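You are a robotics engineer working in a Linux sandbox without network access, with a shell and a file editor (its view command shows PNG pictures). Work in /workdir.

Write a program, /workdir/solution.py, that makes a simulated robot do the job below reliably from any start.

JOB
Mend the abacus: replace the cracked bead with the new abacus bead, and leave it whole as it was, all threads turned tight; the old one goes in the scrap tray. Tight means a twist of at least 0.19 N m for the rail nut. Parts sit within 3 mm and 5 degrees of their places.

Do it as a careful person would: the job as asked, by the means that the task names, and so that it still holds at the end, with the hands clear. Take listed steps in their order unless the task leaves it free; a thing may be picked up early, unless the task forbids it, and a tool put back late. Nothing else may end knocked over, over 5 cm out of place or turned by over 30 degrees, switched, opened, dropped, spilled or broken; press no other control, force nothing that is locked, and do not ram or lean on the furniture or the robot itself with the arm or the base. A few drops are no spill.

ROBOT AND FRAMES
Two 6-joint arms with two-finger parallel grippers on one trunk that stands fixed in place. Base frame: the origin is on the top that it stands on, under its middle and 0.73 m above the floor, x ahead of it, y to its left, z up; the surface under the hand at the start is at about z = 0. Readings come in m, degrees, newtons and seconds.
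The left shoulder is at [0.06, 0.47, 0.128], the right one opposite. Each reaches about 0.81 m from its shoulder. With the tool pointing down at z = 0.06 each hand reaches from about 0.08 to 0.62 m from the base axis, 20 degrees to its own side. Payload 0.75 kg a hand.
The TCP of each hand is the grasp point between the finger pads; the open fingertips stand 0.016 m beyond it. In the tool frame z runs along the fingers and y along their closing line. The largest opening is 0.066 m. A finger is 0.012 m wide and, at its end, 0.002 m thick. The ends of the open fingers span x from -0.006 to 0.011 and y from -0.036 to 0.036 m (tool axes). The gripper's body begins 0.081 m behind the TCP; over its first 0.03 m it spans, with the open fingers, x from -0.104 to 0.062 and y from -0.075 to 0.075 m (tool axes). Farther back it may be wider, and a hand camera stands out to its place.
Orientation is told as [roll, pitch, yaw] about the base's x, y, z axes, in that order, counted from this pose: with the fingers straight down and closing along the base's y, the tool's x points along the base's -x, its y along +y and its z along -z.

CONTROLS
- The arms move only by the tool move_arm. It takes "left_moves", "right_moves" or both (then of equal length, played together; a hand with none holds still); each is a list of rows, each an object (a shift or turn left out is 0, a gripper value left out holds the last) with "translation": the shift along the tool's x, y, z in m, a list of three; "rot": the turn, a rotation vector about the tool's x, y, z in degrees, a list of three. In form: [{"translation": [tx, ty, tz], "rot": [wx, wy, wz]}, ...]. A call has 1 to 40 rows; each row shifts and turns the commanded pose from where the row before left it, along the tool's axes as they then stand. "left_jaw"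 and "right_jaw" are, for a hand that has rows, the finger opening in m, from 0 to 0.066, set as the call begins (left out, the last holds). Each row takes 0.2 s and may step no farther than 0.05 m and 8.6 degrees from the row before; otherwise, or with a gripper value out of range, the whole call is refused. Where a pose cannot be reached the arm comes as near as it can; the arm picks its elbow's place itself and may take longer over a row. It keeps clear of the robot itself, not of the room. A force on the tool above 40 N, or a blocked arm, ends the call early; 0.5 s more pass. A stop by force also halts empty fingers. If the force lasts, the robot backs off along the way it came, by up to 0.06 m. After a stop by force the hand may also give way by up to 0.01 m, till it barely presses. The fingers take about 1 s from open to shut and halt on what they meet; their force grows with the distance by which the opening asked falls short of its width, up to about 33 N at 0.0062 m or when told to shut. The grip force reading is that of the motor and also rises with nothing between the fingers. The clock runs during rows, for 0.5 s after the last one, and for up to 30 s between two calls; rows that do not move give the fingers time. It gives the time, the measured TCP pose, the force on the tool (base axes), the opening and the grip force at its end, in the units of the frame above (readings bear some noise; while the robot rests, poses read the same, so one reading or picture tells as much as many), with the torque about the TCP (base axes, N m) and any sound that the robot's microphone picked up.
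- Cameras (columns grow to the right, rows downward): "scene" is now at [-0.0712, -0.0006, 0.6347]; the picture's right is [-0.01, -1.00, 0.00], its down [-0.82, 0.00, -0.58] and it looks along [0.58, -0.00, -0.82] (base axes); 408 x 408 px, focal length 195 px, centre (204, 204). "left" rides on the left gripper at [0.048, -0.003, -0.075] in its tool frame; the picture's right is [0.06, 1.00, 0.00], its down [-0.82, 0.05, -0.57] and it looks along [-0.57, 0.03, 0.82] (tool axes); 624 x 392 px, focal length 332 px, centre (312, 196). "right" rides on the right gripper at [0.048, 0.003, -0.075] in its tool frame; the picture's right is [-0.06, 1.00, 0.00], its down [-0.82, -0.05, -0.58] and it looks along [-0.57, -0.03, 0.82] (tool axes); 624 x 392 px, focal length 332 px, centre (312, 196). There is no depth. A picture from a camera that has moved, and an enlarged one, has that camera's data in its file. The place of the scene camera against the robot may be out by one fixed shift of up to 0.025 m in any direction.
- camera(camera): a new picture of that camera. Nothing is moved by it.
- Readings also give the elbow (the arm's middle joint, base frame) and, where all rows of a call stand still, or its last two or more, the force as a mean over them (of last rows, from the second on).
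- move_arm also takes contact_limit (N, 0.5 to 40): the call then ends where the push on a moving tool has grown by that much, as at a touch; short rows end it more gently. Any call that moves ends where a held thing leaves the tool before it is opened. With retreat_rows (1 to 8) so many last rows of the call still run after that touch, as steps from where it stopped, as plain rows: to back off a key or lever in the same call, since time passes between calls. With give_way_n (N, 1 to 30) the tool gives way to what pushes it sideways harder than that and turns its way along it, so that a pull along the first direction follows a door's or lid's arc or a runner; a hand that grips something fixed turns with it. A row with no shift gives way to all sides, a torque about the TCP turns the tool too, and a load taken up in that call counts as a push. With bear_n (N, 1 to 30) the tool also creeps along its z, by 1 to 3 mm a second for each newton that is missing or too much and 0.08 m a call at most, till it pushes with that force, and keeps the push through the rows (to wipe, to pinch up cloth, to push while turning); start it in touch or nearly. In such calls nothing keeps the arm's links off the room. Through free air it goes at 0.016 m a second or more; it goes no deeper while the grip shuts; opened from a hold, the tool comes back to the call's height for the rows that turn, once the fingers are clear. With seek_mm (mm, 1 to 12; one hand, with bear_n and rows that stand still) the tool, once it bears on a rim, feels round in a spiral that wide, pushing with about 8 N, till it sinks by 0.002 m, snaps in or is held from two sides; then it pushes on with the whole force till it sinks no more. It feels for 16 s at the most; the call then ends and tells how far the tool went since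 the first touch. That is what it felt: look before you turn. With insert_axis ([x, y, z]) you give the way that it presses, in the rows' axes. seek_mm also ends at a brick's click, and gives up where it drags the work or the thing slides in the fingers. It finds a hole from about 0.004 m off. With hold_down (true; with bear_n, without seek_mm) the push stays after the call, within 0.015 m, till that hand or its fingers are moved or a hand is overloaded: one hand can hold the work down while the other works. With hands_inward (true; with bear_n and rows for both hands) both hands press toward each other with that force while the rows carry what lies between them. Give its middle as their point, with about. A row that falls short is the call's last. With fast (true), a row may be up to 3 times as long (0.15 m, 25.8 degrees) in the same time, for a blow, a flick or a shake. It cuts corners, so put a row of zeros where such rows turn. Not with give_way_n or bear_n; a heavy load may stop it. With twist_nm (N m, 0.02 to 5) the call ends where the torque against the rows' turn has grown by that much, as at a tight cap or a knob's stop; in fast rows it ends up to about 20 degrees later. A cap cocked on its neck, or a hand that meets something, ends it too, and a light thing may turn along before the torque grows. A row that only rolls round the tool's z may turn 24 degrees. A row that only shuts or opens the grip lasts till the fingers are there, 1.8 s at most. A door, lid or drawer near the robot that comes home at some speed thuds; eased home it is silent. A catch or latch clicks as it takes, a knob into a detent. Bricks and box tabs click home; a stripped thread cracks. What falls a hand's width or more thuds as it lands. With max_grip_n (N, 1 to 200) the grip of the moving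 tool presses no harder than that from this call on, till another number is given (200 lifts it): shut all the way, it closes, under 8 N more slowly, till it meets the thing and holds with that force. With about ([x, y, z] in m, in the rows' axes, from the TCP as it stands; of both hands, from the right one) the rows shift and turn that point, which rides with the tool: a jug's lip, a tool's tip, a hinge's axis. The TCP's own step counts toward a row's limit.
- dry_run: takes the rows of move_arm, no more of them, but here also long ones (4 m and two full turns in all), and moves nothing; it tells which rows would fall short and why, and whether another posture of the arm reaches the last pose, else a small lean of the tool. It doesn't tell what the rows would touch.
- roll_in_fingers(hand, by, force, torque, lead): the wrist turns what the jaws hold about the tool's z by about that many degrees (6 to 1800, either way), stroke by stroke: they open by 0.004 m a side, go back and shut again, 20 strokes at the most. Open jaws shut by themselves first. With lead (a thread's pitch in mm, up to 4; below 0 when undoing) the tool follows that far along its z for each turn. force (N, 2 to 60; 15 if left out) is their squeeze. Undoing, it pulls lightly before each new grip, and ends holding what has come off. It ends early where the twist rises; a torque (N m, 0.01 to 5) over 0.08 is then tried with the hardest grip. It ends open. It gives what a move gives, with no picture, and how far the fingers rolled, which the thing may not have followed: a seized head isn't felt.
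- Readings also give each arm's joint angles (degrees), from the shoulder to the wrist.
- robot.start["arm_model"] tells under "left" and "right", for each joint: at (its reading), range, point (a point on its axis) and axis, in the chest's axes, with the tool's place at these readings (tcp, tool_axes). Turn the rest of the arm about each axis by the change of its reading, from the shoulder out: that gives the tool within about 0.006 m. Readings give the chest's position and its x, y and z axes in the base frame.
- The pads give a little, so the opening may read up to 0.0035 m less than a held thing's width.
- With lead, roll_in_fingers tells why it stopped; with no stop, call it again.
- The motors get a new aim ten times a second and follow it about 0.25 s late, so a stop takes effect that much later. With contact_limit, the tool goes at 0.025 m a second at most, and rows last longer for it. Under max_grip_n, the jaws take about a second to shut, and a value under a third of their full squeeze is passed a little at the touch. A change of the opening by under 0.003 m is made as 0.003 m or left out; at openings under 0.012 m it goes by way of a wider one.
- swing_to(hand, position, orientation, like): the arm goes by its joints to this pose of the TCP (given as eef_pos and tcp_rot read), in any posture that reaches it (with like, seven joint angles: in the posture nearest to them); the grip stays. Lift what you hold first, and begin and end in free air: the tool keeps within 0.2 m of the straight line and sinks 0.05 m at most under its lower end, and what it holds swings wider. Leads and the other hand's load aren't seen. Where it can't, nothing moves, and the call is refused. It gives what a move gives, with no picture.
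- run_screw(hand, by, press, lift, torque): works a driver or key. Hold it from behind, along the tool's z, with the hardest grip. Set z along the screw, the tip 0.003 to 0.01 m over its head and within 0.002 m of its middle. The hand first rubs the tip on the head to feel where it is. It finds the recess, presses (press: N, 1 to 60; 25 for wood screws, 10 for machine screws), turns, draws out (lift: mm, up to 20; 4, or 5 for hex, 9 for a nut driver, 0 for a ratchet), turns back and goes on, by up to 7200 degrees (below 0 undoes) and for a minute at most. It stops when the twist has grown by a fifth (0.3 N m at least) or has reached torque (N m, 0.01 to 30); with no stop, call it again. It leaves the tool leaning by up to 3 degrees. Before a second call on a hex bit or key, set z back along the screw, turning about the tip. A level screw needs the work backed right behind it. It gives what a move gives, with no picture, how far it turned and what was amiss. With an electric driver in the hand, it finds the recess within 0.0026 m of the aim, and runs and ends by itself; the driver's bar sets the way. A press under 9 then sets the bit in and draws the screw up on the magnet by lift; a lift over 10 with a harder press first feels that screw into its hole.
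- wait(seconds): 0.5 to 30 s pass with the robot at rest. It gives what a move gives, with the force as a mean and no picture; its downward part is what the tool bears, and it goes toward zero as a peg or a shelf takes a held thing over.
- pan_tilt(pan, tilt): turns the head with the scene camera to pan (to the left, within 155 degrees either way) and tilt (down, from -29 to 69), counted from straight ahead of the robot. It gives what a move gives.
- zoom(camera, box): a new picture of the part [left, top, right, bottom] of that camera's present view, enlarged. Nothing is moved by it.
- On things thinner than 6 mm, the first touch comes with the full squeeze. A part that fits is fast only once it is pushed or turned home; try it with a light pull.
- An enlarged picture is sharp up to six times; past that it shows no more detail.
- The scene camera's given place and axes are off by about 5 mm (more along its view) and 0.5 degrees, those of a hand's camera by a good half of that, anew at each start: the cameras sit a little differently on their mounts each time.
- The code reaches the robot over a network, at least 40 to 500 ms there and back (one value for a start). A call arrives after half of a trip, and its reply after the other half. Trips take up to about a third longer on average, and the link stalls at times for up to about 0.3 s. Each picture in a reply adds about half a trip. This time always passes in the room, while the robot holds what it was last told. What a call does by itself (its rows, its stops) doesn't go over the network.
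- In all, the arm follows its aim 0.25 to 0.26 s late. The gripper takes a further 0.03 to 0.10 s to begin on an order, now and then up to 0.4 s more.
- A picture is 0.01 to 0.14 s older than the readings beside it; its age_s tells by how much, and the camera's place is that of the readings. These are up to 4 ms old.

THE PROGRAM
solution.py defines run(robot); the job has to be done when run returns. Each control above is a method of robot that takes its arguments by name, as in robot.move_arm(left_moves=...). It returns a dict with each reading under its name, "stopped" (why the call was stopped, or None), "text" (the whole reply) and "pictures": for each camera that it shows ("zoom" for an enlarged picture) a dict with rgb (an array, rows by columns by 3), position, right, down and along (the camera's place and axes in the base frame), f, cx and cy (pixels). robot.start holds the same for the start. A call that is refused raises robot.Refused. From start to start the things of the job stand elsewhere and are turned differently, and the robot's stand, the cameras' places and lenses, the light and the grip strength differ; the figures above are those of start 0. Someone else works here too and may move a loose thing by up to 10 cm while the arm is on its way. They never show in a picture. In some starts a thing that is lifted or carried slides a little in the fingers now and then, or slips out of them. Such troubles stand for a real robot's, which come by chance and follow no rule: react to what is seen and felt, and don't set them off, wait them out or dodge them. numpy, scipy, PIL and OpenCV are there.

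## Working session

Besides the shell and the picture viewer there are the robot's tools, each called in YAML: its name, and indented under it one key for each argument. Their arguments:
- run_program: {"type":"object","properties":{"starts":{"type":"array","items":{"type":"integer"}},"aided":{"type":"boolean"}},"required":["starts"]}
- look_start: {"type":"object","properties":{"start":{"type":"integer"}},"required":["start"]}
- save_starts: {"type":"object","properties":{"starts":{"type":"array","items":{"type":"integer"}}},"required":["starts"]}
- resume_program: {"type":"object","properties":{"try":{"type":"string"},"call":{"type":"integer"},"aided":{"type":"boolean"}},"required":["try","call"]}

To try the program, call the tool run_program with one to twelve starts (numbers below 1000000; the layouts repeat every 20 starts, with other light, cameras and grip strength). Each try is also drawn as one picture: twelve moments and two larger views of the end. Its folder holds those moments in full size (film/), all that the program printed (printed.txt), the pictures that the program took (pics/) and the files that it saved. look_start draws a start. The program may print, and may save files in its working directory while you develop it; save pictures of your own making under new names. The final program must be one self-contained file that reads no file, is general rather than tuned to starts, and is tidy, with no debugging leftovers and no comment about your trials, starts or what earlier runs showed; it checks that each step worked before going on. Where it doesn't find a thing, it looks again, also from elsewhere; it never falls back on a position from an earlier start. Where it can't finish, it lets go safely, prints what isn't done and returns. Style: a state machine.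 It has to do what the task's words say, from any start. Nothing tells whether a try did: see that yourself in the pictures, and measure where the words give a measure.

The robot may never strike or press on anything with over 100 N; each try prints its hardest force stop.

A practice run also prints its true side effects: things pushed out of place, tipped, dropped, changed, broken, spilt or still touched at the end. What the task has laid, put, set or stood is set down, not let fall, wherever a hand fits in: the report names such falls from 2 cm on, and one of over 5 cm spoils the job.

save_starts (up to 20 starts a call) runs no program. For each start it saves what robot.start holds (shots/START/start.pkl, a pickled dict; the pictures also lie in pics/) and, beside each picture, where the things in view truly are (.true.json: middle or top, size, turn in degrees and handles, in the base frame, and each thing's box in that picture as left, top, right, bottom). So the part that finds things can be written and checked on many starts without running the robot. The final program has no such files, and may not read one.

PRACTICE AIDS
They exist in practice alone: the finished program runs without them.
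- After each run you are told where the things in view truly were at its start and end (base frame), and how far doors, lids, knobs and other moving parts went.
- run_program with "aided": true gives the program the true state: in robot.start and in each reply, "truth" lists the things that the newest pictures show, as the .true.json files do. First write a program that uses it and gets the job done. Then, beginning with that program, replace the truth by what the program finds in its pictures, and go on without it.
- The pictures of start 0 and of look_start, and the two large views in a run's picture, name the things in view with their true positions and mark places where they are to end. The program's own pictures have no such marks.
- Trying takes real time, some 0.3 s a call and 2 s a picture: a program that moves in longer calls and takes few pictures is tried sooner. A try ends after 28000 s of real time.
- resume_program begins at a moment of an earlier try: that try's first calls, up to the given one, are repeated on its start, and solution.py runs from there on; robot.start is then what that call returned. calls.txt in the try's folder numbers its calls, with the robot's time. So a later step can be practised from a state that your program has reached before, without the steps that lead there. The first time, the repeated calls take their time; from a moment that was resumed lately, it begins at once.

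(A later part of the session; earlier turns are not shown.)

View /workdir/tmp/a.png

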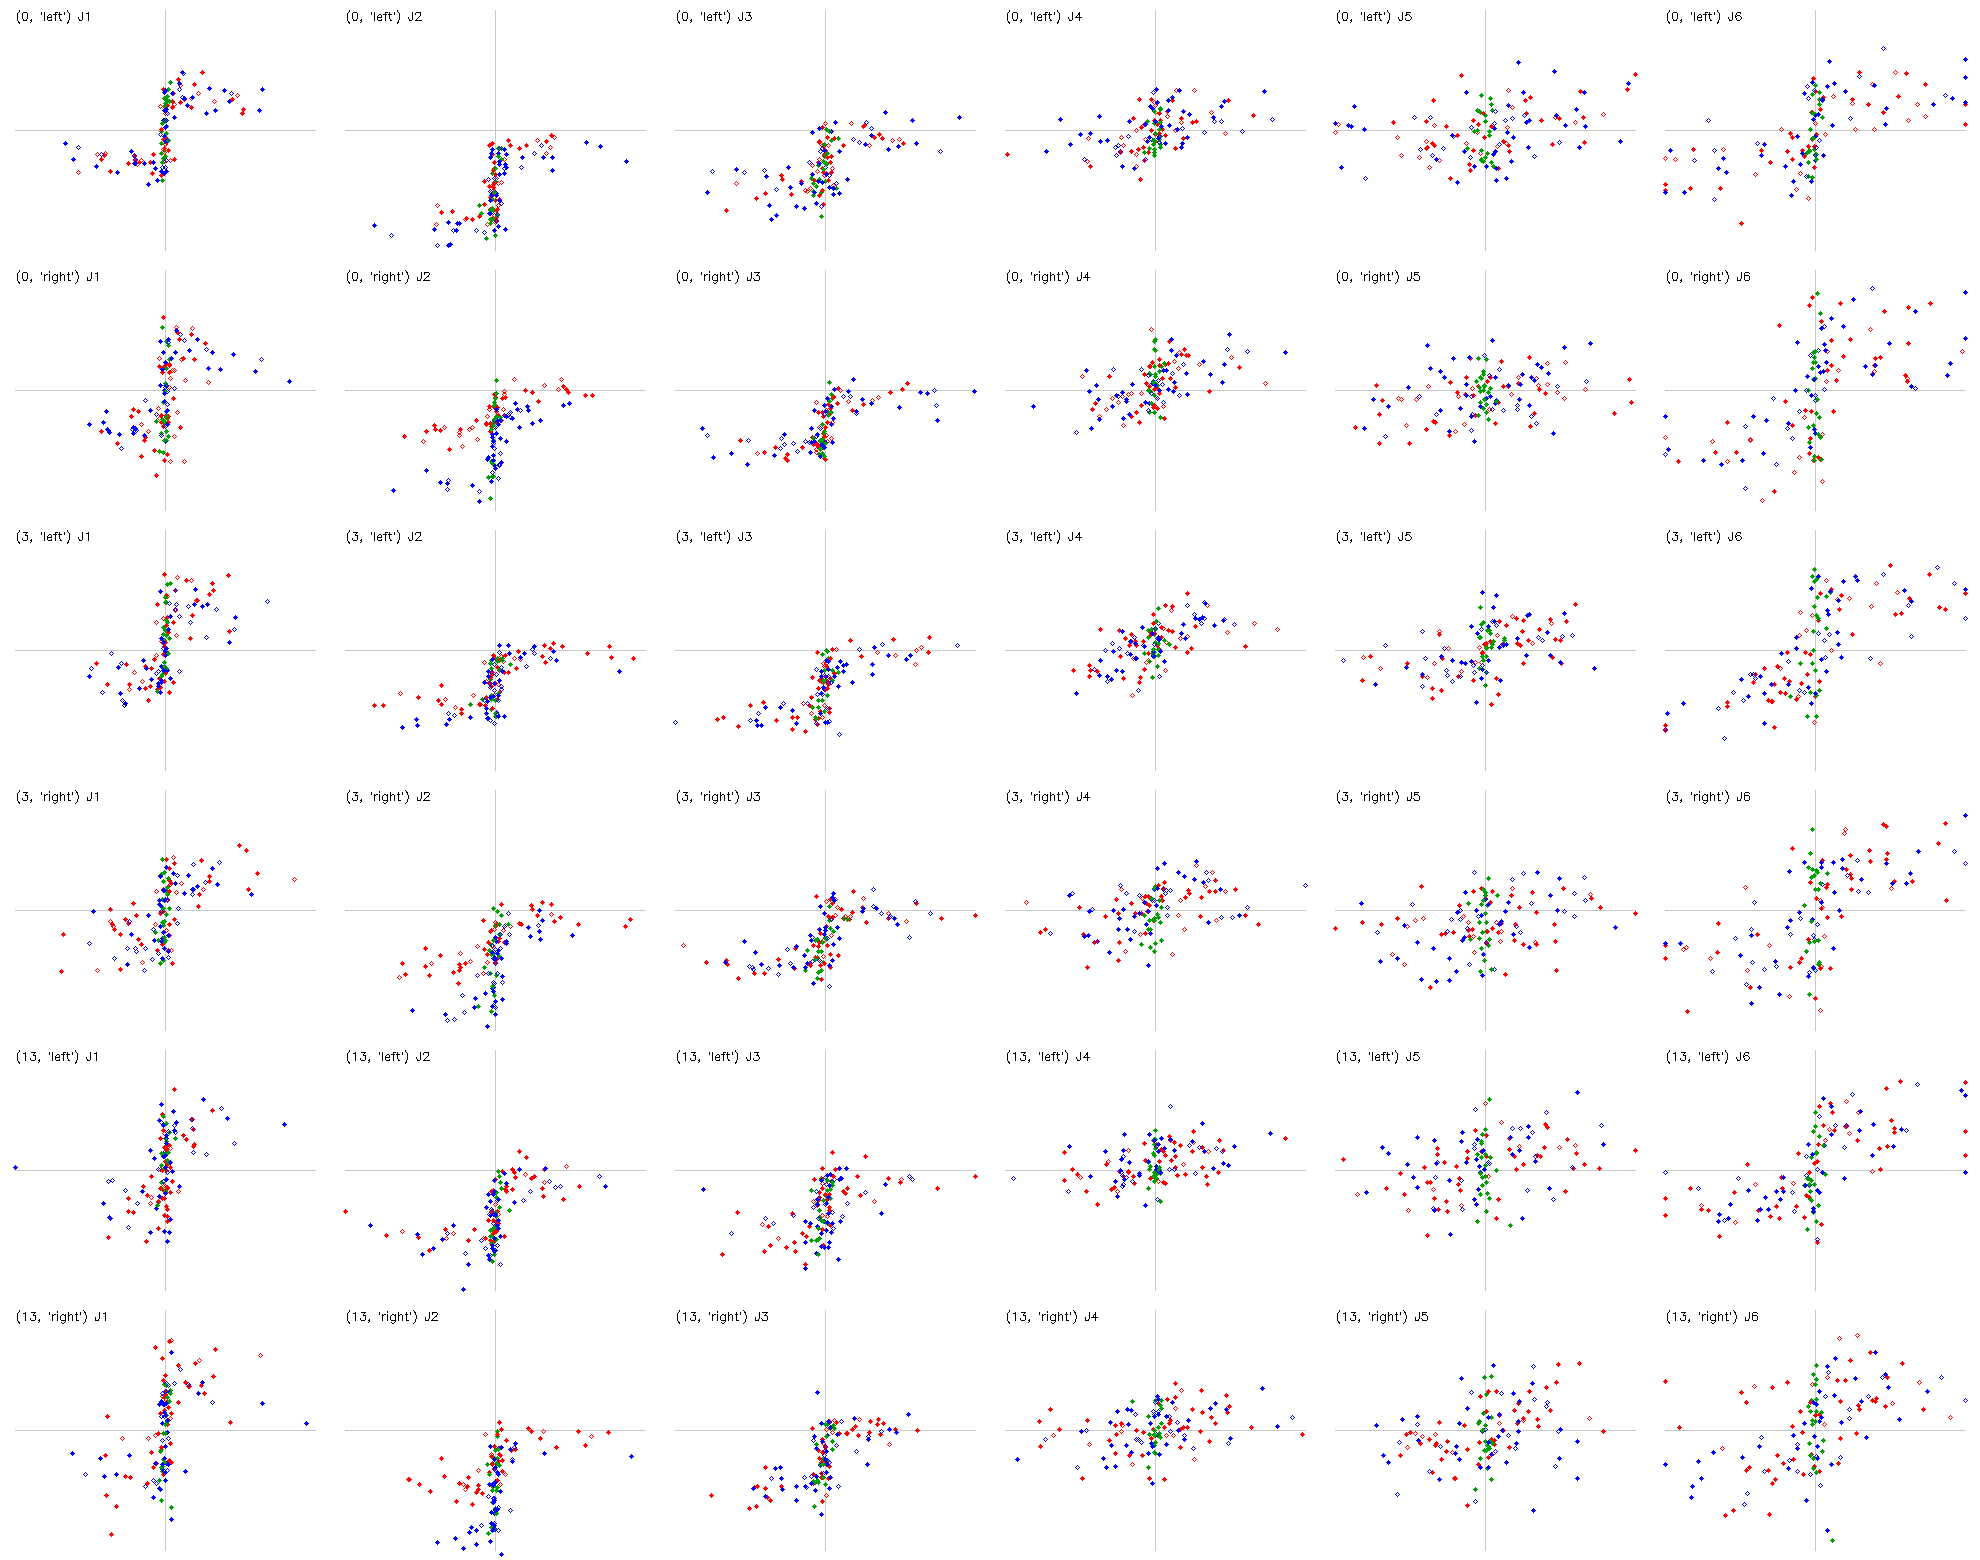

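```bash
cd /workdir; ls; wc -l src/* tmp/*.py; cat src/a_geom.py
```

```text
mont.py
pics
runs
shots
solution.py
src
start0
tmp
   42 src/a_geom.py
  363 src/b_vision.py
   28 tmp/ba.py
   15 tmp/crop.py
   46 tmp/dims.py
   33 tmp/err.py
   14 tmp/f.py
   21 tmp/fing.py
   50 tmp/fing2.py
   25 tmp/fr.py
   30 tmp/k.py
   37 tmp/t1.py
  704 total
import cv2
import numpy as np
from scipy import ndimage
from scipy.spatial.transform import Rotation


def pose(p=(0, 0, 0), R=None):
    T = np.eye(4)
    T[:3, 3] = p
    if R is not None:
        T[:3, :3] = R
    return T


def inv(T):
    return pose(-T[:3, :3].T @ T[:3, 3], T[:3, :3].T)


def apply(T, X):
    return np.asarray(X, float) @ T[:3, :3].T + T[:3, 3]


def rot(v):
    return cv2.Rodrigues(np.asarray(v, float))[0]


def rotvec(R):
    return Rotation.from_matrix(R).as_rotvec()


def unit(v):
    return v / (np.linalg.norm(v, axis=-1, keepdims=True) + 1e-12)


def nudged(T, d):
    """T shifted by d[:3] and turned by d[3:] about its own origin, both in the outer axes."""
    return pose(T[:3, 3] + d[:3], rot(d[3:]) @ T[:3, :3])


def gap(A, B):
    """The nudge that takes B to A."""
    return np.r_[A[:3, 3] - B[:3, 3], rotvec(A[:3, :3] @ B[:3, :3].T)]
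```

```bash
cd /workdir; cat src/b_vision.py
```

```text
# ---------------------------------------------------------------- shapes
TABLE, DARK, WOOD, BEAD, BRASS, PALE, HOLE, HIDDEN = range(8)
TINT = np.array([[125, 148, 125], [55, 46, 42], [185, 145, 95], [140, 75, 28],
                 [165, 118, 25], [125, 122, 112], [20, 15, 10], [0, 0, 0]], float)
KIND = np.array([0, 1, 2, 2, 2, 3, 1, 3])      # green, dark, warm, anything

DIM = dict(board_x=.0448, board_y=.1396, board_z=.0077, screw_x=.034, screw_y=.13, screw_r=.0035,
           block_x=.0272, block_y0=.0821, block_y1=.1168, block_z=.057, post_y=.088, frame_y=.1039, frame_x=.01495,
           bead_r=.014, bead_flat=.0068, bead_band=.0024, bead_hole=.0033, rod_r=.0025, rod_top=.159, rod_tip=.0013, rod_cone=.004,
           stud_r=.003, stud_top=.174, stud_tip=.002, stud_cone=.002, rail_hole=.003, stud_hole=.0035,
           nut_r=.0124, nut_top=.0119, nut_boss=.009, nut_neck=.005, nut_cham=.0006, nut_hole=.0033, nut_h=.015,
           rail_z=.149, rail_h=.014, bead_h=.017, beam_z=.065, stud_y=.096, pitch=.034)


class Shape:
    """Boxes and turned solids with upright axes, and the edges that they show."""

    def __init__(self):
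        self.boxes, self.bands, self.lines, self.rings = [], [], [], []

    def box(self, a, b, material):
        lo, hi = np.minimum(a, b), np.maximum(a, b)
        self.boxes.append([*lo, *hi, material])
        for k in range(3):
            for pick in ((0, 0), (0, 1), (1, 0), (1, 1)):
                p = np.where(np.insert(pick, k, 0), hi, lo)
                self.lines.append([p, np.where(np.arange(3) == k, hi, p)])
        return self

    def lathe(self, at, profile, material):
        x, y, z = at
        for (r0, z0), (r1, z1) in zip(profile, profile[1:]):
            self.bands.append([x, y, r0, r1, z + z0, z + z1, material])
        self.rings += [[x, y, z + h, r] for r, h in profile if r > 0]
        return self

    def spot(self, at, radius, material):
        return self.lathe(at, [(radius, 2e-5), (0, 2e-5)], material)

    def bead(self, at, material=BEAD, hole=True):
        g = DIM
        h = g['bead_h']
        self.lathe(at, [(0, 0), (g['bead_flat'], 0), (g['bead_r'], h / 2 - g['bead_band']), (g['bead_r'], h / 2 + g['bead_band']),
                        (g['bead_flat'], h), (0, h)], material)
        return self.spot(np.add(at, (0, 0, h)), g['bead_hole'], HOLE) if hole else self

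    def nut(self, at):
        g = DIM
        h = g['nut_h']
        self.lathe(at, [(0, 0), (g['nut_boss'], 0), (g['nut_boss'], g['nut_neck']), (g['nut_r'], g['nut_neck']),
                        (g['nut_r'], h - g['nut_cham']), (g['nut_top'], h), (0, h)], BRASS)
        return self.spot(np.add(at, (0, 0, h)), g['nut_hole'], HOLE)

    def rail(self, at):
        g = DIM
        top = np.add(at, (0, 0, g['rail_h']))
        half = np.array([g['frame_x'], g['frame_y'], 0])
        self.box(np.subtract(at, half), top + half, DARK)
        for k in range(-2, 3):
            self.spot(top + (0, k * g['pitch'], 0), g['rail_hole'], HOLE)
        for side in (-1, 1):
            self.spot(top + (0, side * g['stud_y'], 0), g['stud_hole'], HOLE)
        return self

    def cast(self, eye, rays):
        """How far along each ray from the eye the shape is met, and the material there."""
        hits, materials = [np.full((len(rays), 1), np.inf)], [[TABLE]]
        with np.errstate(divide='ignore', invalid='ignore'):
            if self.boxes:
                B = np.array(self.boxes)
                a, b = ((B[None, :, k:k + 3] - eye) / rays[:, None] for k in (0, 3))
                enter, leave = np.minimum(a, b).max(2), np.maximum(a, b).min(2)
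                hits.append(np.where((enter < leave) & (enter > 0), enter, np.inf))
                materials.append(B[:, 6])
            if self.bands:
                B = np.array(self.bands)
                flat = B[:, 4] == B[:, 5]
                dx, dy, dz = rays.T[:, :, None]
                x, y, r0, r1, z0, z1, material = B[flat].T
                t = (z0 - eye[2]) / dz
                r = np.hypot(eye[0] - x + t * dx, eye[1] - y + t * dy)
                hits.append(np.where(((r - r0) * (r - r1) <= 0) & (t > 0), t, np.inf))
                materials.append(material)
                x, y, r0, r1, z0, z1, material = B[~flat].T
                slope = (r1 - r0) / (z1 - z0)
                ex, ey, er = eye[0] - x, eye[1] - y, r0 + slope * (eye[2] - z0)
                a = dx * dx + dy * dy - (slope * dz) ** 2
                b = ex * dx + ey * dy - er * slope * dz
                t = (-b - np.sqrt(b * b - a * (ex * ex + ey * ey - er * er))) / a
                z = eye[2] + t * dz
                hits.append(np.where(((z - z0) * (z - z1) <= 0) & (t > 0), t, np.inf))
                materials.append(material)
        hits = np.hstack(hits)
        first = hits.argmin(1)
        return hits[np.arange(len(rays)), first], np.concatenate(materials).astype(int)[first]

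    def outline(self, eye, step):
        """Points on edges and contours, about the angle `step` apart as seen from the eye, with their tangents."""
        lines, points, tangents = list(self.lines), [], []
        for x, y, r0, r1, z0, z1, _ in self.bands:
            away = np.hypot(eye[0] - x, eye[1] - y) + 1e-9
            c = 2 if z0 == z1 else (r0 + (r1 - r0) * (eye[2] - z0) / (z1 - z0)) / away
            if abs(c) < 1:
                for a in np.arctan2(eye[1] - y, eye[0] - x) + np.array([-1, 1]) * np.arccos(c):
                    lines.append([np.array([x + r * np.cos(a), y + r * np.sin(a), z]) for r, z in ((r0, z0), (r1, z1))])
        for a, b in lines:
            n = min(int(np.arccos(min(1, unit(a - eye) @ unit(b - eye))) / step / 1.5), 120)
            points.append(a + (b - a) * ((np.arange(n) + .5) / max(n, 1))[:, None])
            tangents.append(np.tile(unit(b - a), (n, 1)))
        for x, y, z, r in self.rings:
            n = int(np.clip(6.3 * r / np.linalg.norm(eye - (x, y, z)) / step, 8, 120))
            a = np.arange(n) * 2 * np.pi / n
            points.append(np.c_[x + r * np.cos(a), y + r * np.sin(a), np.full(n, z)])
            tangents.append(np.c_[-np.sin(a), np.cos(a), 0 * a])
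        return np.vstack(points), np.vstack(tangents)


def abacus_shape(columns, rail, nuts):
    """The abacus in its stand; `columns` lists the beads over the beam, rod by rod, from below."""
    g, s = DIM, Shape()
    s.box((-g['board_x'], -g['board_y'], 0), (g['board_x'], g['board_y'], g['board_z']), WOOD)
    s.box((-g['frame_x'], -g['post_y'], g['board_z']), (g['frame_x'], g['post_y'], .024), DARK)
    s.box((-.012, -g['post_y'], .053), (.012, g['post_y'], g['beam_z']), HIDDEN)
    for side in (-1, 1):
        s.box((-g['frame_x'], side * g['post_y'], g['board_z']), (g['frame_x'], side * g['frame_y'], g['rail_z']), DARK)
        s.box((-g['frame_x'], side * g['frame_y'], g['board_z']), (g['frame_x'], side * g['block_y1'], g['block_z']), WOOD)
        for face in (-1, 1):
            s.box((face * g['frame_x'], side * g['block_y0'], g['board_z']), (face * g['block_x'], side * g['block_y1'], g['block_z']), WOOD)
            s.spot((face * g['screw_x'], side * g['screw_y'], g['board_z']), g['screw_r'], HIDDEN)
        s.lathe((0, side * g['stud_y'], 0), [(g['stud_r'], g['rail_z']), (g['stud_r'], g['stud_top'] - g['stud_cone']), (g['stud_tip'], g['stud_top']), (0, g['stud_top'])], PALE)
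        if side in nuts:
            s.nut((0, side * g['stud_y'], g['rail_z'] + g['rail_h']))
    for k, column in enumerate(columns):
        y = (k - 2) * g['pitch']
        s.lathe((0, y, 0), [(g['rod_r'], .024), (g['rod_r'], g['rod_top'] - g['rod_cone']), (g['rod_tip'], g['rod_top']), (0, g['rod_top'])], PALE)
        s.bead((0, y, .024), hole=False)
        for level, material in enumerate(column):
            s.bead((0, y, g['beam_z'] + level * g['bead_h']), material, hole=False)
    return s.rail((0, 0, g['rail_z'])) if rail else s


# ---------------------------------------------------------------- pictures
FINGER_EDGES = np.array([[[7.50, 0, 18.74], [15.11, 16.42, -19.06]],
                         [[7.13, 0, 14.36], [-1.70, -.18, 13.94]],
                         [[-1.58, -.05, 13.19], [-22.75, 5.88, -44.33]]]) / 1000


def step(x, width):
    return 1 / (1 + np.exp(np.clip(-x / width, -30, 30)))


class Picture:
    """One picture with its lens; points are given in the camera's axes."""

    def __init__(self, shot, table=None):
        self.rgb = shot['rgb'].astype(np.float32)
        self.f, self.centre = shot['f'], np.array([shot['cx'], shot['cy']]) - .5
        U, _, V = np.linalg.svd(np.array([shot['right'], shot['down'], shot['along']]).T)
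        self.told = pose(shot['position'], U @ V)
        self.size = np.array(self.rgb.shape[1::-1])
        self.blind = np.zeros(self.rgb.shape[:2], np.uint8)
        self.table = self.table_colour() if table is None else table
        logs = np.log((cv2.GaussianBlur(self.rgb, (0, 0), 1) + 6) / (self.table + 6)).astype(np.float32)
        self.light, self.red, self.blue = logs[..., 1], logs[..., 0] - logs[..., 1], logs[..., 2] - logs[..., 1]
        warm = step(self.red - self.blue - .58, .06) * step(self.light + self.red + 1.0, .1) * step(-self.blue - .1, .04)
        green = step(.11 - self.red, .02) * step(self.light + .75, .1)
        dark = (1 - warm) * (1 - green) * step(-.3 - self.light, .1)
        self.kinds = np.dstack([green + .6 * (1 - green) * (1 - warm) * (1 - dark), dark, warm, 0 * warm + .5])

    def table_colour(self):
        c = self.rgb[::4, ::4].reshape(-1, 3) + 1
        c = c[c[:, 1] > 60]
        red = np.log(c[:, 0] / c[:, 1])
        return np.median(c[red < np.percentile(red, 5) + .06], 0)

    def pixels(self, X):
        return self.f * X[..., :2] / np.maximum(X[..., 2:], 1e-3) + self.centre

    def rays(self, u):
        u = np.asarray(u, float)
        return unit(np.concatenate([(u - self.centre) / self.f, np.ones_like(u[..., :1])], -1))

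    def shows(self, u, margin=3):
        inside = ((u > margin) & (u < self.size - 1 - margin)).all(-1)
        k = np.clip(u, 0, self.size - 1).astype(int)
        return inside & (self.blind[k[..., 1], k[..., 0]] == 0)

    def colours(self, u):
        u = np.asarray(u, np.float32)
        return cv2.remap(self.rgb, u[..., 0], u[..., 1], cv2.INTER_LINEAR, borderMode=cv2.BORDER_REPLICATE)

    def hide_fingers(self, mount, width):
        (a0, a1), (b0, b1), (c0, c1) = FINGER_EDGES
        for side in (-1, 1):
            corners = np.array([a1, b0, b1, c1, c1 + (0, 0, -.015), (.02, .05, -.06), (.022, .045, -.045)])
            u = self.pixels(apply(inv(mount), (corners + (0, width / 2, 0)) * (1, side, 1)))
            cv2.fillPoly(self.blind, [np.round(u).astype(np.int32)], 1)
        self.blind = cv2.dilate(self.blind, np.ones((3, 3), np.uint8), iterations=int(self.f / 332 * 2 + 3))

    def edges(self, u, normals, contrast, reach):
        """Offsets along the normals to the edges that have the given colour steps (any step where that is zero)."""
        offsets = np.arange(-reach - 3, reach + 3.1, .5)
        grid = u[:, None] + normals[:, None] * offsets[:, None]
        along = normals[:, None, ::-1] * (1, -1)
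        profile = sum(self.colours(grid + k * along) for k in (-1, 0, 1)) / 3
        slope = ndimage.gaussian_filter1d(profile, 1.8, axis=1, order=1) * 2
        signed = np.abs(contrast).sum(1) > 0
        strength = np.where(signed[:, None], (slope * unit(contrast)[:, None]).sum(2), np.linalg.norm(slope, axis=2))
        before, middle, after = strength[:, 5:-7], strength[:, 6:-6], strength[:, 7:-5]
        peaks = np.where((middle >= before) & (middle > after), np.minimum(middle, 25 + .1 * middle), 0)
        at = np.arange(len(u)), (peaks * np.exp(-.7 * (offsets[6:-6] / reach) ** 2)).argmax(1)
        fine = .25 * (before[at] - after[at]) / (before[at] - 2 * middle[at] + after[at] - 1e-6)
        return offsets[6:-6][at[1]] + np.clip(fine, -.25, .25), peaks[at]


# ---------------------------------------------------------------- fitting shapes to pictures
def trace(bodies, eye, rays):
    """The nearest of the (shape, pose) bodies along each ray: distance, material and body."""
    hits = [shape.cast(apply(inv(T), eye), rays @ T[:3, :3]) for shape, T in bodies]
    depth, material = np.array([h[0] for h in hits]), np.array([h[1] for h in hits])
    first = depth.argmin(0)
    at = first, np.arange(len(rays))
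    return depth[at], material[at], first


def pixel_rates(pic, X, pivot, axes):
    """How the pixels of points X move as their body is nudged about the pivot along the given axes."""
    J = np.zeros((len(X), 2, 3))
    J[:, 0, 0] = J[:, 1, 1] = 1
    J[:, :, 2] = -X[:, :2] / X[:, 2:]
    J *= pic.f / X[:, 2, None, None]
    return np.concatenate([J @ axes, np.cross((X - pivot)[:, None], J) @ axes], 2)


class Fit:
    """The pose of a shape in a camera's axes, drawn from its picture and from a guess of known spread.

    The spread is told for shifts along and turns about the shape's own axes, the turns going about `pivot`."""

    def __init__(self, pic, shape, guess, spread, others=(), pivot=(0, 0, 0), creases=False):
        self.pic, self.shape, self.others, self.creases = pic, shape, list(others), creases
        self.spread, self.pivot, self.axes = np.asarray(spread, float), apply(guess, pivot), guess[:3, :3]
        self.guess, self.T, self.offset = guess, guess, np.zeros(6)
        self.share, self.count, self.information = 0, 0, np.diag(self.spread ** -2)

    def set(self, offset):
        self.offset = offset
        R = rot(self.axes @ offset[3:])
        self.T = pose(self.pivot - R @ self.pivot + self.axes @ offset[:3], R) @ self.guess

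    def rates(self, X):
        return pixel_rates(self.pic, X, self.pivot + self.axes @ self.offset[:3], self.axes)

    def seen(self, u):
        return trace([(self.shape, self.T)] + self.others, np.zeros(3), self.pic.rays(u))

    def visible_edges(self, spacing):
        """Visible edge points in the shape's axes, their normals in the picture and the colour steps across them."""
        pic = self.pic
        points, tangents = self.shape.outline(inv(self.T)[:3, 3], spacing / pic.f)
        X = apply(self.T, points)
        u = pic.pixels(X)
        normals = unit(pic.pixels(apply(self.T, points + 1e-5 * tangents)) - u)[:, ::-1] * (1, -1)
        keep = np.flatnonzero(pic.shows(u) & (X[:, 2] > .02))
        depth, _, _ = self.seen(u[keep])
        keep = keep[depth > np.linalg.norm(X[keep], axis=1) - 2e-4]
        points, u, normals = points[keep], u[keep], normals[keep]
        (_, a, _), (_, b, _) = self.seen(u - 1.5 * normals), self.seen(u + 1.5 * normals)
        keep = (a != HIDDEN) & (b != HIDDEN) & ((a != b) | (self.creases & (a != TABLE)))
        return points[keep], normals[keep], (TINT[b] - TINT[a])[keep]

    def search(self, scales=(10, 5, 2.5)):
        """Coarse stage: lay the shape's green, dark and warm regions over those of the picture."""
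        pic, chance = self.pic, np.random.default_rng(0)
        cloud = np.diag(self.spread ** 2)
        for scale in scales:
            points, normals, _ = self.visible_edges(6)
            if len(points) < 12:
                break
            pick = chance.integers(len(points), size=500)
            u = pic.pixels(apply(self.T, points[pick])) + normals[pick] * scale * chance.choice([-1.5, -.8, .8, 1.5], (500, 1))
            depth, material, body = self.seen(u)
            depth = np.where(np.isfinite(depth), depth, np.linalg.norm(apply(self.T, points[pick]), axis=1))
            keep = (body == 0) & pic.shows(u)
            if keep.sum() < 20:
                break
            u, kind = u[keep], KIND[material[keep]]
            J = self.rates(pic.rays(u) * depth[keep, None]).astype(np.float32)
            maps = cv2.GaussianBlur(np.where(pic.blind[..., None], .5, pic.kinds).astype(np.float32), (0, 0), scale * .4)
            maps[[0, -1]] = maps[:, [0, -1]] = .5
            best = np.zeros(6)
            for _ in range(3):
                tries = chance.multivariate_normal(best, cloud, 1500)
                tries[0] = best
                v = np.clip(u[..., None] + J @ tries.T.astype(np.float32) + .5, 0, pic.size[:, None] - 1).astype(int)
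                score = maps[v[:, 1], v[:, 0], kind[:, None]].mean(0) - .003 * (((self.offset + tries) / self.spread) ** 2).sum(1)
                elite = tries[np.argsort(-score)[:50]]
                best, cloud = elite[:8].mean(0), 1.5 * np.cov(elite.T)
            self.set(self.offset + best)
            cloud = 2 * cloud + np.diag((.03 * self.spread) ** 2)
        return self

    def refine(self, reaches=(5, 3, 2)):
        """Fine stage: pull the shape's edges onto those of the picture."""
        pic = self.pic
        for reach in reaches:
            points, normals, contrast = self.visible_edges(4)
            if len(points) < 12:
                self.share = self.count = 0
                break
            u = pic.pixels(apply(self.T, points))
            offsets, strength = pic.edges(u, normals, contrast, reach)
            found, trust = u + normals * offsets[:, None], np.clip((strength - 2) / 8, 0, 1)
            for _ in range(6):
                X = apply(self.T, points)
                miss = ((found - pic.pixels(X)) * normals).sum(1)
                J = (self.rates(X) * normals[..., None]).sum(1)
                weight = trust / (1 + (miss / (.25 * reach)) ** 2)
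                self.information = (J.T * weight) @ J + np.diag(self.spread ** -2)
                self.set(self.offset + np.linalg.solve(self.information, (J.T * weight) @ miss - self.offset / self.spread ** 2))
            good = (np.abs(miss) < 1.2) & (trust > .1)
            self.share, self.count = good.mean(), good.sum()
            self.debug = points, normals, found, trust, good
        return self


def nominal_mount(hand):
    side = 1 if hand == 'left' else -1
    right, along = unit(np.array([.06 * side, .9982, 0])), np.array([-.5737, .0345 * side, .8184])
    along = unit(along - right * (along @ right))
    return pose((.0476, -.0028 * side, -.076), np.array([right, np.cross(along, right), along]).T)


def fit_mount(nominal, views):
    """The camera's true pose on the hand, from the fingers' edges in (picture, opening) views, and the share of edges found."""
    spread = np.array([.002] * 3 + [.005] * 3)
    a, b = FINGER_EDGES[:, 0, None], FINGER_EDGES[:, 1, None]
    points = (a + (b - a) * np.linspace(.1, .9, 14)[:, None]).reshape(-1, 3)
    tangents = np.repeat(b - a, 14, 1).reshape(-1, 3)
    offset = np.zeros(6)
    for reach in (22, 12, 6, 3, 3):
        rows = []
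        T = inv(nudged(nominal, offset))
        for pic, width in views:
            for side in (-1, 1):
                place = lambda P: apply(T, (P + (0, width / 2, 0)) * (1, side, 1))
                X = place(points)
                u = pic.pixels(X)
                normals = unit(pic.pixels(place(points + 1e-3 * tangents)) - u)[:, ::-1] * (1, -1)
                normals *= np.sign(((u - pic.pixels(place(np.array([0, .006, -.005])))) * normals).sum(1))[:, None]
                miss, strength = pic.edges(u, normals, np.ones((len(u), 3)), reach)
                J = -(pixel_rates(pic, X, np.zeros(3), T[:3, :3]) * normals[..., None]).sum(1)
                rows.append(np.c_[J, miss, strength > 12][pic.shows(u)])
        rows = np.vstack(rows)
        J, miss, trust = rows[:, :6], rows[:, 6], rows[:, 7]
        change = np.zeros(6)
        for k in range(12):
            weight = 4 * trust / (1 + ((miss - J @ change) / max(.5, reach * .7 ** k)) ** 2)
            change = np.linalg.solve((J.T * weight) @ J + np.diag(spread ** -2), (J.T * weight) @ miss - offset / spread ** 2)
        offset += change
    return nudged(nominal, offset), np.mean(trust * (np.abs(miss) < 1))
```

```bash
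cd /workdir; cat tmp/t1.py; cat tmp/err.py; cat solution.py; cat mont.py
```

```text
import pickle,glob,json,time,sys
exec(open('src/a_geom.py').read()+open('src/b_vision.py').read())
from PIL import Image
np.set_printoptions(precision=2,suppress=True,linewidth=200)
def load(f):
    c=json.load(open(f[:-4]+'.json')); c['rgb']=np.array(Image.open(f).convert('RGB')); return c
def draw(pic,fits,sc=1):
    im=cv2.resize(np.where(pic.blind[...,None],pic.rgb*.6+[0,0,60],pic.rgb).astype(np.uint8),None,fx=sc,fy=sc,interpolation=cv2.INTER_CUBIC)
    for F in fits:
        if not hasattr(F,'debug'): continue
        P,n,fo,tr,good=F.debug; u=pic.pixels(apply(F.T,P))
        for a,g in zip(u,good): cv2.circle(im,tuple(np.round((a+.5)*sc-.5).astype(int).tolist()),sc//2,(0,255,255) if g else (255,0,255),-1)
    return im
def tile(ims,cols,out='tmp/a.png'):
    h=max(i.shape[0] for i in ims); w=max(i.shape[1] for i in ims); W=np.zeros((h*((len(ims)+cols-1)//cols),w*cols,3),np.uint8)
    for k,i in enumerate(ims): W[k//cols*h:k//cols*h+i.shape[0],k%cols*w:k%cols*w+i.shape[1]]=i
    Image.fromarray(W).save(out)
COL=[[BEAD]*4 for k in range(5)]; COL[2][1]=HIDDEN
if __name__=='__main__':
  out=[]
  for d in sys.argv[1:]:
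    d='runs/'+d; B,L=pickle.load(open(d+'/log.pkl','rb')); A=pose([B[0],B[1],0]); ims=[]
    mounts={}
    for h in ('left','right'):
        fs=sorted(glob.glob(d+f'/pics/*_{h}.png'))[:4 if '004' in d else 2]
        mounts[h],sh=fit_mount(nominal_mount(h),[(Picture(load(f)),.066) for f in fs]); g=gap(mounts[h],nominal_mount(h)); print(h,g[:3]*1000,np.degrees(g[3:]),sh)
    for f in sorted(glob.glob(d+'/pics/*.png')):
        h=f[:-4].split('_')[-1]
        if h not in mounts or ('005' in d and 0<int(f.split('/')[-1][:3])<25): continue
        pic=Picture(load(f)); pic.hide_fingers(mounts[h],.066); t=time.time()
        tool=pic.told@inv(nominal_mount(h)); G=inv(tool@mounts[h])@A
        F=Fit(pic,abacus_shape(COL,True,(-1,1)),G,[.005]*3+[.05]*3,pivot=apply(inv(A),pic.told[:3,3])).search().refine()
        g=gap(A@inv(F.T)@inv(mounts[h]),tool)
        print(f[-13:],tool[:3,3]*1000,'%.2f %4d %.1fs'%(F.share,F.count,time.time()-t),g[:3]*1000,np.degrees(g[3:]))
        if F.count>50: ims.append(draw(pic,[F])); out.append((f,h,mounts[h],F.T,F.share,F.count,A))
    tile(ims,3,'tmp/%s.png'%d[5:])
  pickle.dump(out,open('tmp/fits.pkl','wb'))
exec(open('tmp/t1.py').read().split("if __name__")[0])
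from scipy.optimize import least_squares
J=[0,1,3,4,5,6]
class Kin:
    def __init__(s,st,h):
        m=st['arm_model'][h]; ch=np.array(st['chest position'])
        s.ax=unit(np.array(m['axis'])[J]); s.pt=np.array(m['point'])[J]+ch; s.q0=np.radians(m['at'])[J]; U,_,V=np.linalg.svd(np.array(m['tool_axes']).T); s.T=pose(m['tcp']+ch,U@V)
    def fk(s,q,jac=False):
        T=np.eye(4); A=[];P=[]
        for a,p,d in zip(s.ax,s.pt,q-s.q0):
            A.append(T[:3,:3]@a); P.append(apply(T,p)); R=rot(a*d); T=T@pose(p-R@p,R)
        T=T@s.T
        return (T,np.c_[np.cross(A,T[:3,3]-P),A].T,np.array(A),np.array(P)) if jac else T
    def ik(s,T,q):
        for i in range(30):
            A,Jm,_,_=s.fk(q,True); q=q+np.clip(np.linalg.solve(Jm.T@Jm+1e-6*np.eye(6),Jm.T@gap(T,A)),-.3,.3)
        return q
if __name__=='__main__':
  fits=pickle.load(open('tmp/fits.pkl','rb'))
  for s in (0,4,3):
    st=pickle.load(open(f'shots/{s}/start.pkl','rb')); K=Kin(st,'left'); D=[]
    for f,h,M,T,sh,cnt,A in fits:
        if f'start{s}/' in f and h=='left' and cnt>130:
            tool=Picture(load(f)).told@inv(nominal_mount(h)); D.append((f,K.ik(tool,K.q0),A@inv(T)@inv(M)))
    def res(x,show=False):
        r=[]
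        for f,q,T in D:
            _,_,A,P=K.fk(q,True); reach=[np.cross(P[4]-P[k],[0,0,-1])@A[k] for k in (1,2)]
            e=gap(T,K.fk(q+x[:6]+np.r_[0,x[15]*reach[0],x[16]*reach[1],0,0,0])@nudged(np.eye(4),x[6:12])); e[:3]-=x[12:15]; r.append(e/([.0005]*3+[.003]*3))
            if show: print('  ',f[-13:],np.degrees(q).round(),e[:3]*1000,np.degrees(e[3:]))
        return np.r_[np.ravel(r),x[:6]/.06,x[6:9]/.002,x[9:12]/.005,x[12:15]/.0005,x[15:]/.05]
    x=least_squares(res,np.zeros(17),x_scale=1e-3).x
    print(s,'joint',np.degrees(x[:6]),'tool',x[6:9]*1000,np.degrees(x[9:12]),'base',x[12:15]*1000,np.degrees(x[15:])); res(x,True)
import cv2
import numpy as np
from scipy import ndimage
from scipy.spatial.transform import Rotation


def pose(p=(0, 0, 0), R=None):
    T = np.eye(4)
    T[:3, 3] = p
    if R is not None:
        T[:3, :3] = R
    return T


def inv(T):
    return pose(-T[:3, :3].T @ T[:3, 3], T[:3, :3].T)


def apply(T, X):
    return np.asarray(X, float) @ T[:3, :3].T + T[:3, 3]


def rot(v):
    return cv2.Rodrigues(np.asarray(v, float))[0]


def rotvec(R):
    return Rotation.from_matrix(R).as_rotvec()


def unit(v):
    return v / (np.linalg.norm(v, axis=-1, keepdims=True) + 1e-12)


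def nudged(T, d):
    """T shifted by d[:3] and turned by d[3:] about its own origin, both in the outer axes."""
    return pose(T[:3, 3] + d[:3], rot(d[3:]) @ T[:3, :3])


def gap(A, B):
    """The nudge that takes B to A."""
    return np.r_[A[:3, 3] - B[:3, 3], rotvec(A[:3, :3] @ B[:3, :3].T)]
J=[0,1,3,4,5,6]
class Kin:
    def __init__(s,st,h):
        m=st['arm_model'][h]; ch=np.array(st['chest position'])
        s.ax=unit(np.array(m['axis'])[J]); s.pt=np.array(m['point'])[J]+ch; s.q0=np.radians(m['at'])[J]; U,_,V=np.linalg.svd(np.array(m['tool_axes']).T); s.T=pose(m['tcp']+ch,U@V)
    def fk(s,q,jac=False):
        T=np.eye(4); A=[];P=[]
        for a,p,d in zip(s.ax,s.pt,q-s.q0):
            A.append(T[:3,:3]@a); P.append(apply(T,p)); R=rot(a*d); T=T@pose(p-R@p,R)
        T=T@s.T
        return (T,np.c_[np.cross(A,T[:3,3]-P),A].T,np.array(A),np.array(P)) if jac else T
    def ik(s,T,q):
        for i in range(30):
            A,Jm,_,_=s.fk(q,True); q=q+np.clip(np.linalg.solve(Jm.T@Jm+1e-6*np.eye(6),Jm.T@gap(T,A)),-.3,.3)
        return q
import pickle
R0=np.diag([-1.,1,-1])
def run(robot):
    LOG=[]; rng=np.random.default_rng(int(robot.start['left_eef_pos'][0]*1e4))
    B=[t['centre'] for t in robot.start['truth'] if t['name']=='abacus beam'][0]
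    X,Y=B[:2]
    K={h:Kin(robot.start,h) for h in ('left','right')}; qc={}
    def sw(h,p,yaw):
        r=robot.swing_to(hand=h,position=p,orientation=[0,0,yaw]); q=np.radians(r[h+'_joint angles'])[J]
        qc[h]=K[h].ik(pose(p,rot([0,0,np.radians(yaw)])@R0),q)
    def row(h,q):
        D=inv(K[h].fk(qc[h]))@K[h].fk(q); qc[h]=q
        return {'translation':D[:3,3].tolist(),'rot':np.degrees(rotvec(D[:3,:3])).tolist()}
    sw('right',[0.2,-0.33,0.28],0)
    for pl,pr in (([X,Y+.096,.24],[.25,-.3,.1]),([X,Y+.02,.24],[.42,-.25,.12])):
        sw('left',pl,-90); sw('right',pr,0); q0=dict(qc)
        for i in range(55):
            amp=rng.choice([.5,1,1.6])
            new={h:q0[h]+np.radians(rng.uniform(-1,1,6)*[.8,1.1,1.1,.8,1,1.5]*amp) for h in K}
            n=rng.choice([1,1,3]); old=dict(qc)
            rows={h+'_moves':[row(h,old[h]+(new[h]-old[h])*(k+1)/n) for k in range(n)] for h in K}
            r=robot.move_arm(**rows); LOG.append(('move',n,dict(qc),{k:v for k,v in r.items() if k not in('truth','text')}))
            if i%5==0:
                r=robot.wait(seconds=1); LOG.append(('wait',0,dict(qc),{k:v for k,v in r.items() if k not in('truth','text')}))
            if i>=45:
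                r=robot.camera(camera='left'); LOG.append(('cam',0,dict(qc),None))
    pickle.dump((B,LOG,robot.start['arm_model']),open('log.pkl','wb'))
import sys,glob
from PIL import Image, ImageDraw
def mont(files,out,cols=3,scale=1.0):
    ims=[Image.open(f).convert('RGB') for f in files]
    w=int(max(i.width for i in ims)*scale); h=int(max(i.height for i in ims)*scale)
    W=Image.new('RGB',(w*cols,h*((len(ims)+cols-1)//cols)))
    for k,(i,f) in enumerate(zip(ims,files)):
        i=i.resize((int(i.width*scale),int(i.height*scale)),Image.LANCZOS); ImageDraw.Draw(i).text((3,3),f.split('/')[-1][:-4],fill=(255,0,255))
        W.paste(i,((k%cols)*w,(k//cols)*h))
    W.save(out)
if __name__=='__main__':
    d=glob.glob('runs/'+sys.argv[1])[0]; cols=int(sys.argv[2]); sc=float(sys.argv[3])
    fs=[glob.glob(f'{d}/pics/{int(n):03d}_*.png')[0] for n in sys.argv[4:]]
    mont(fs,'tmp/a.png',cols,sc)
```

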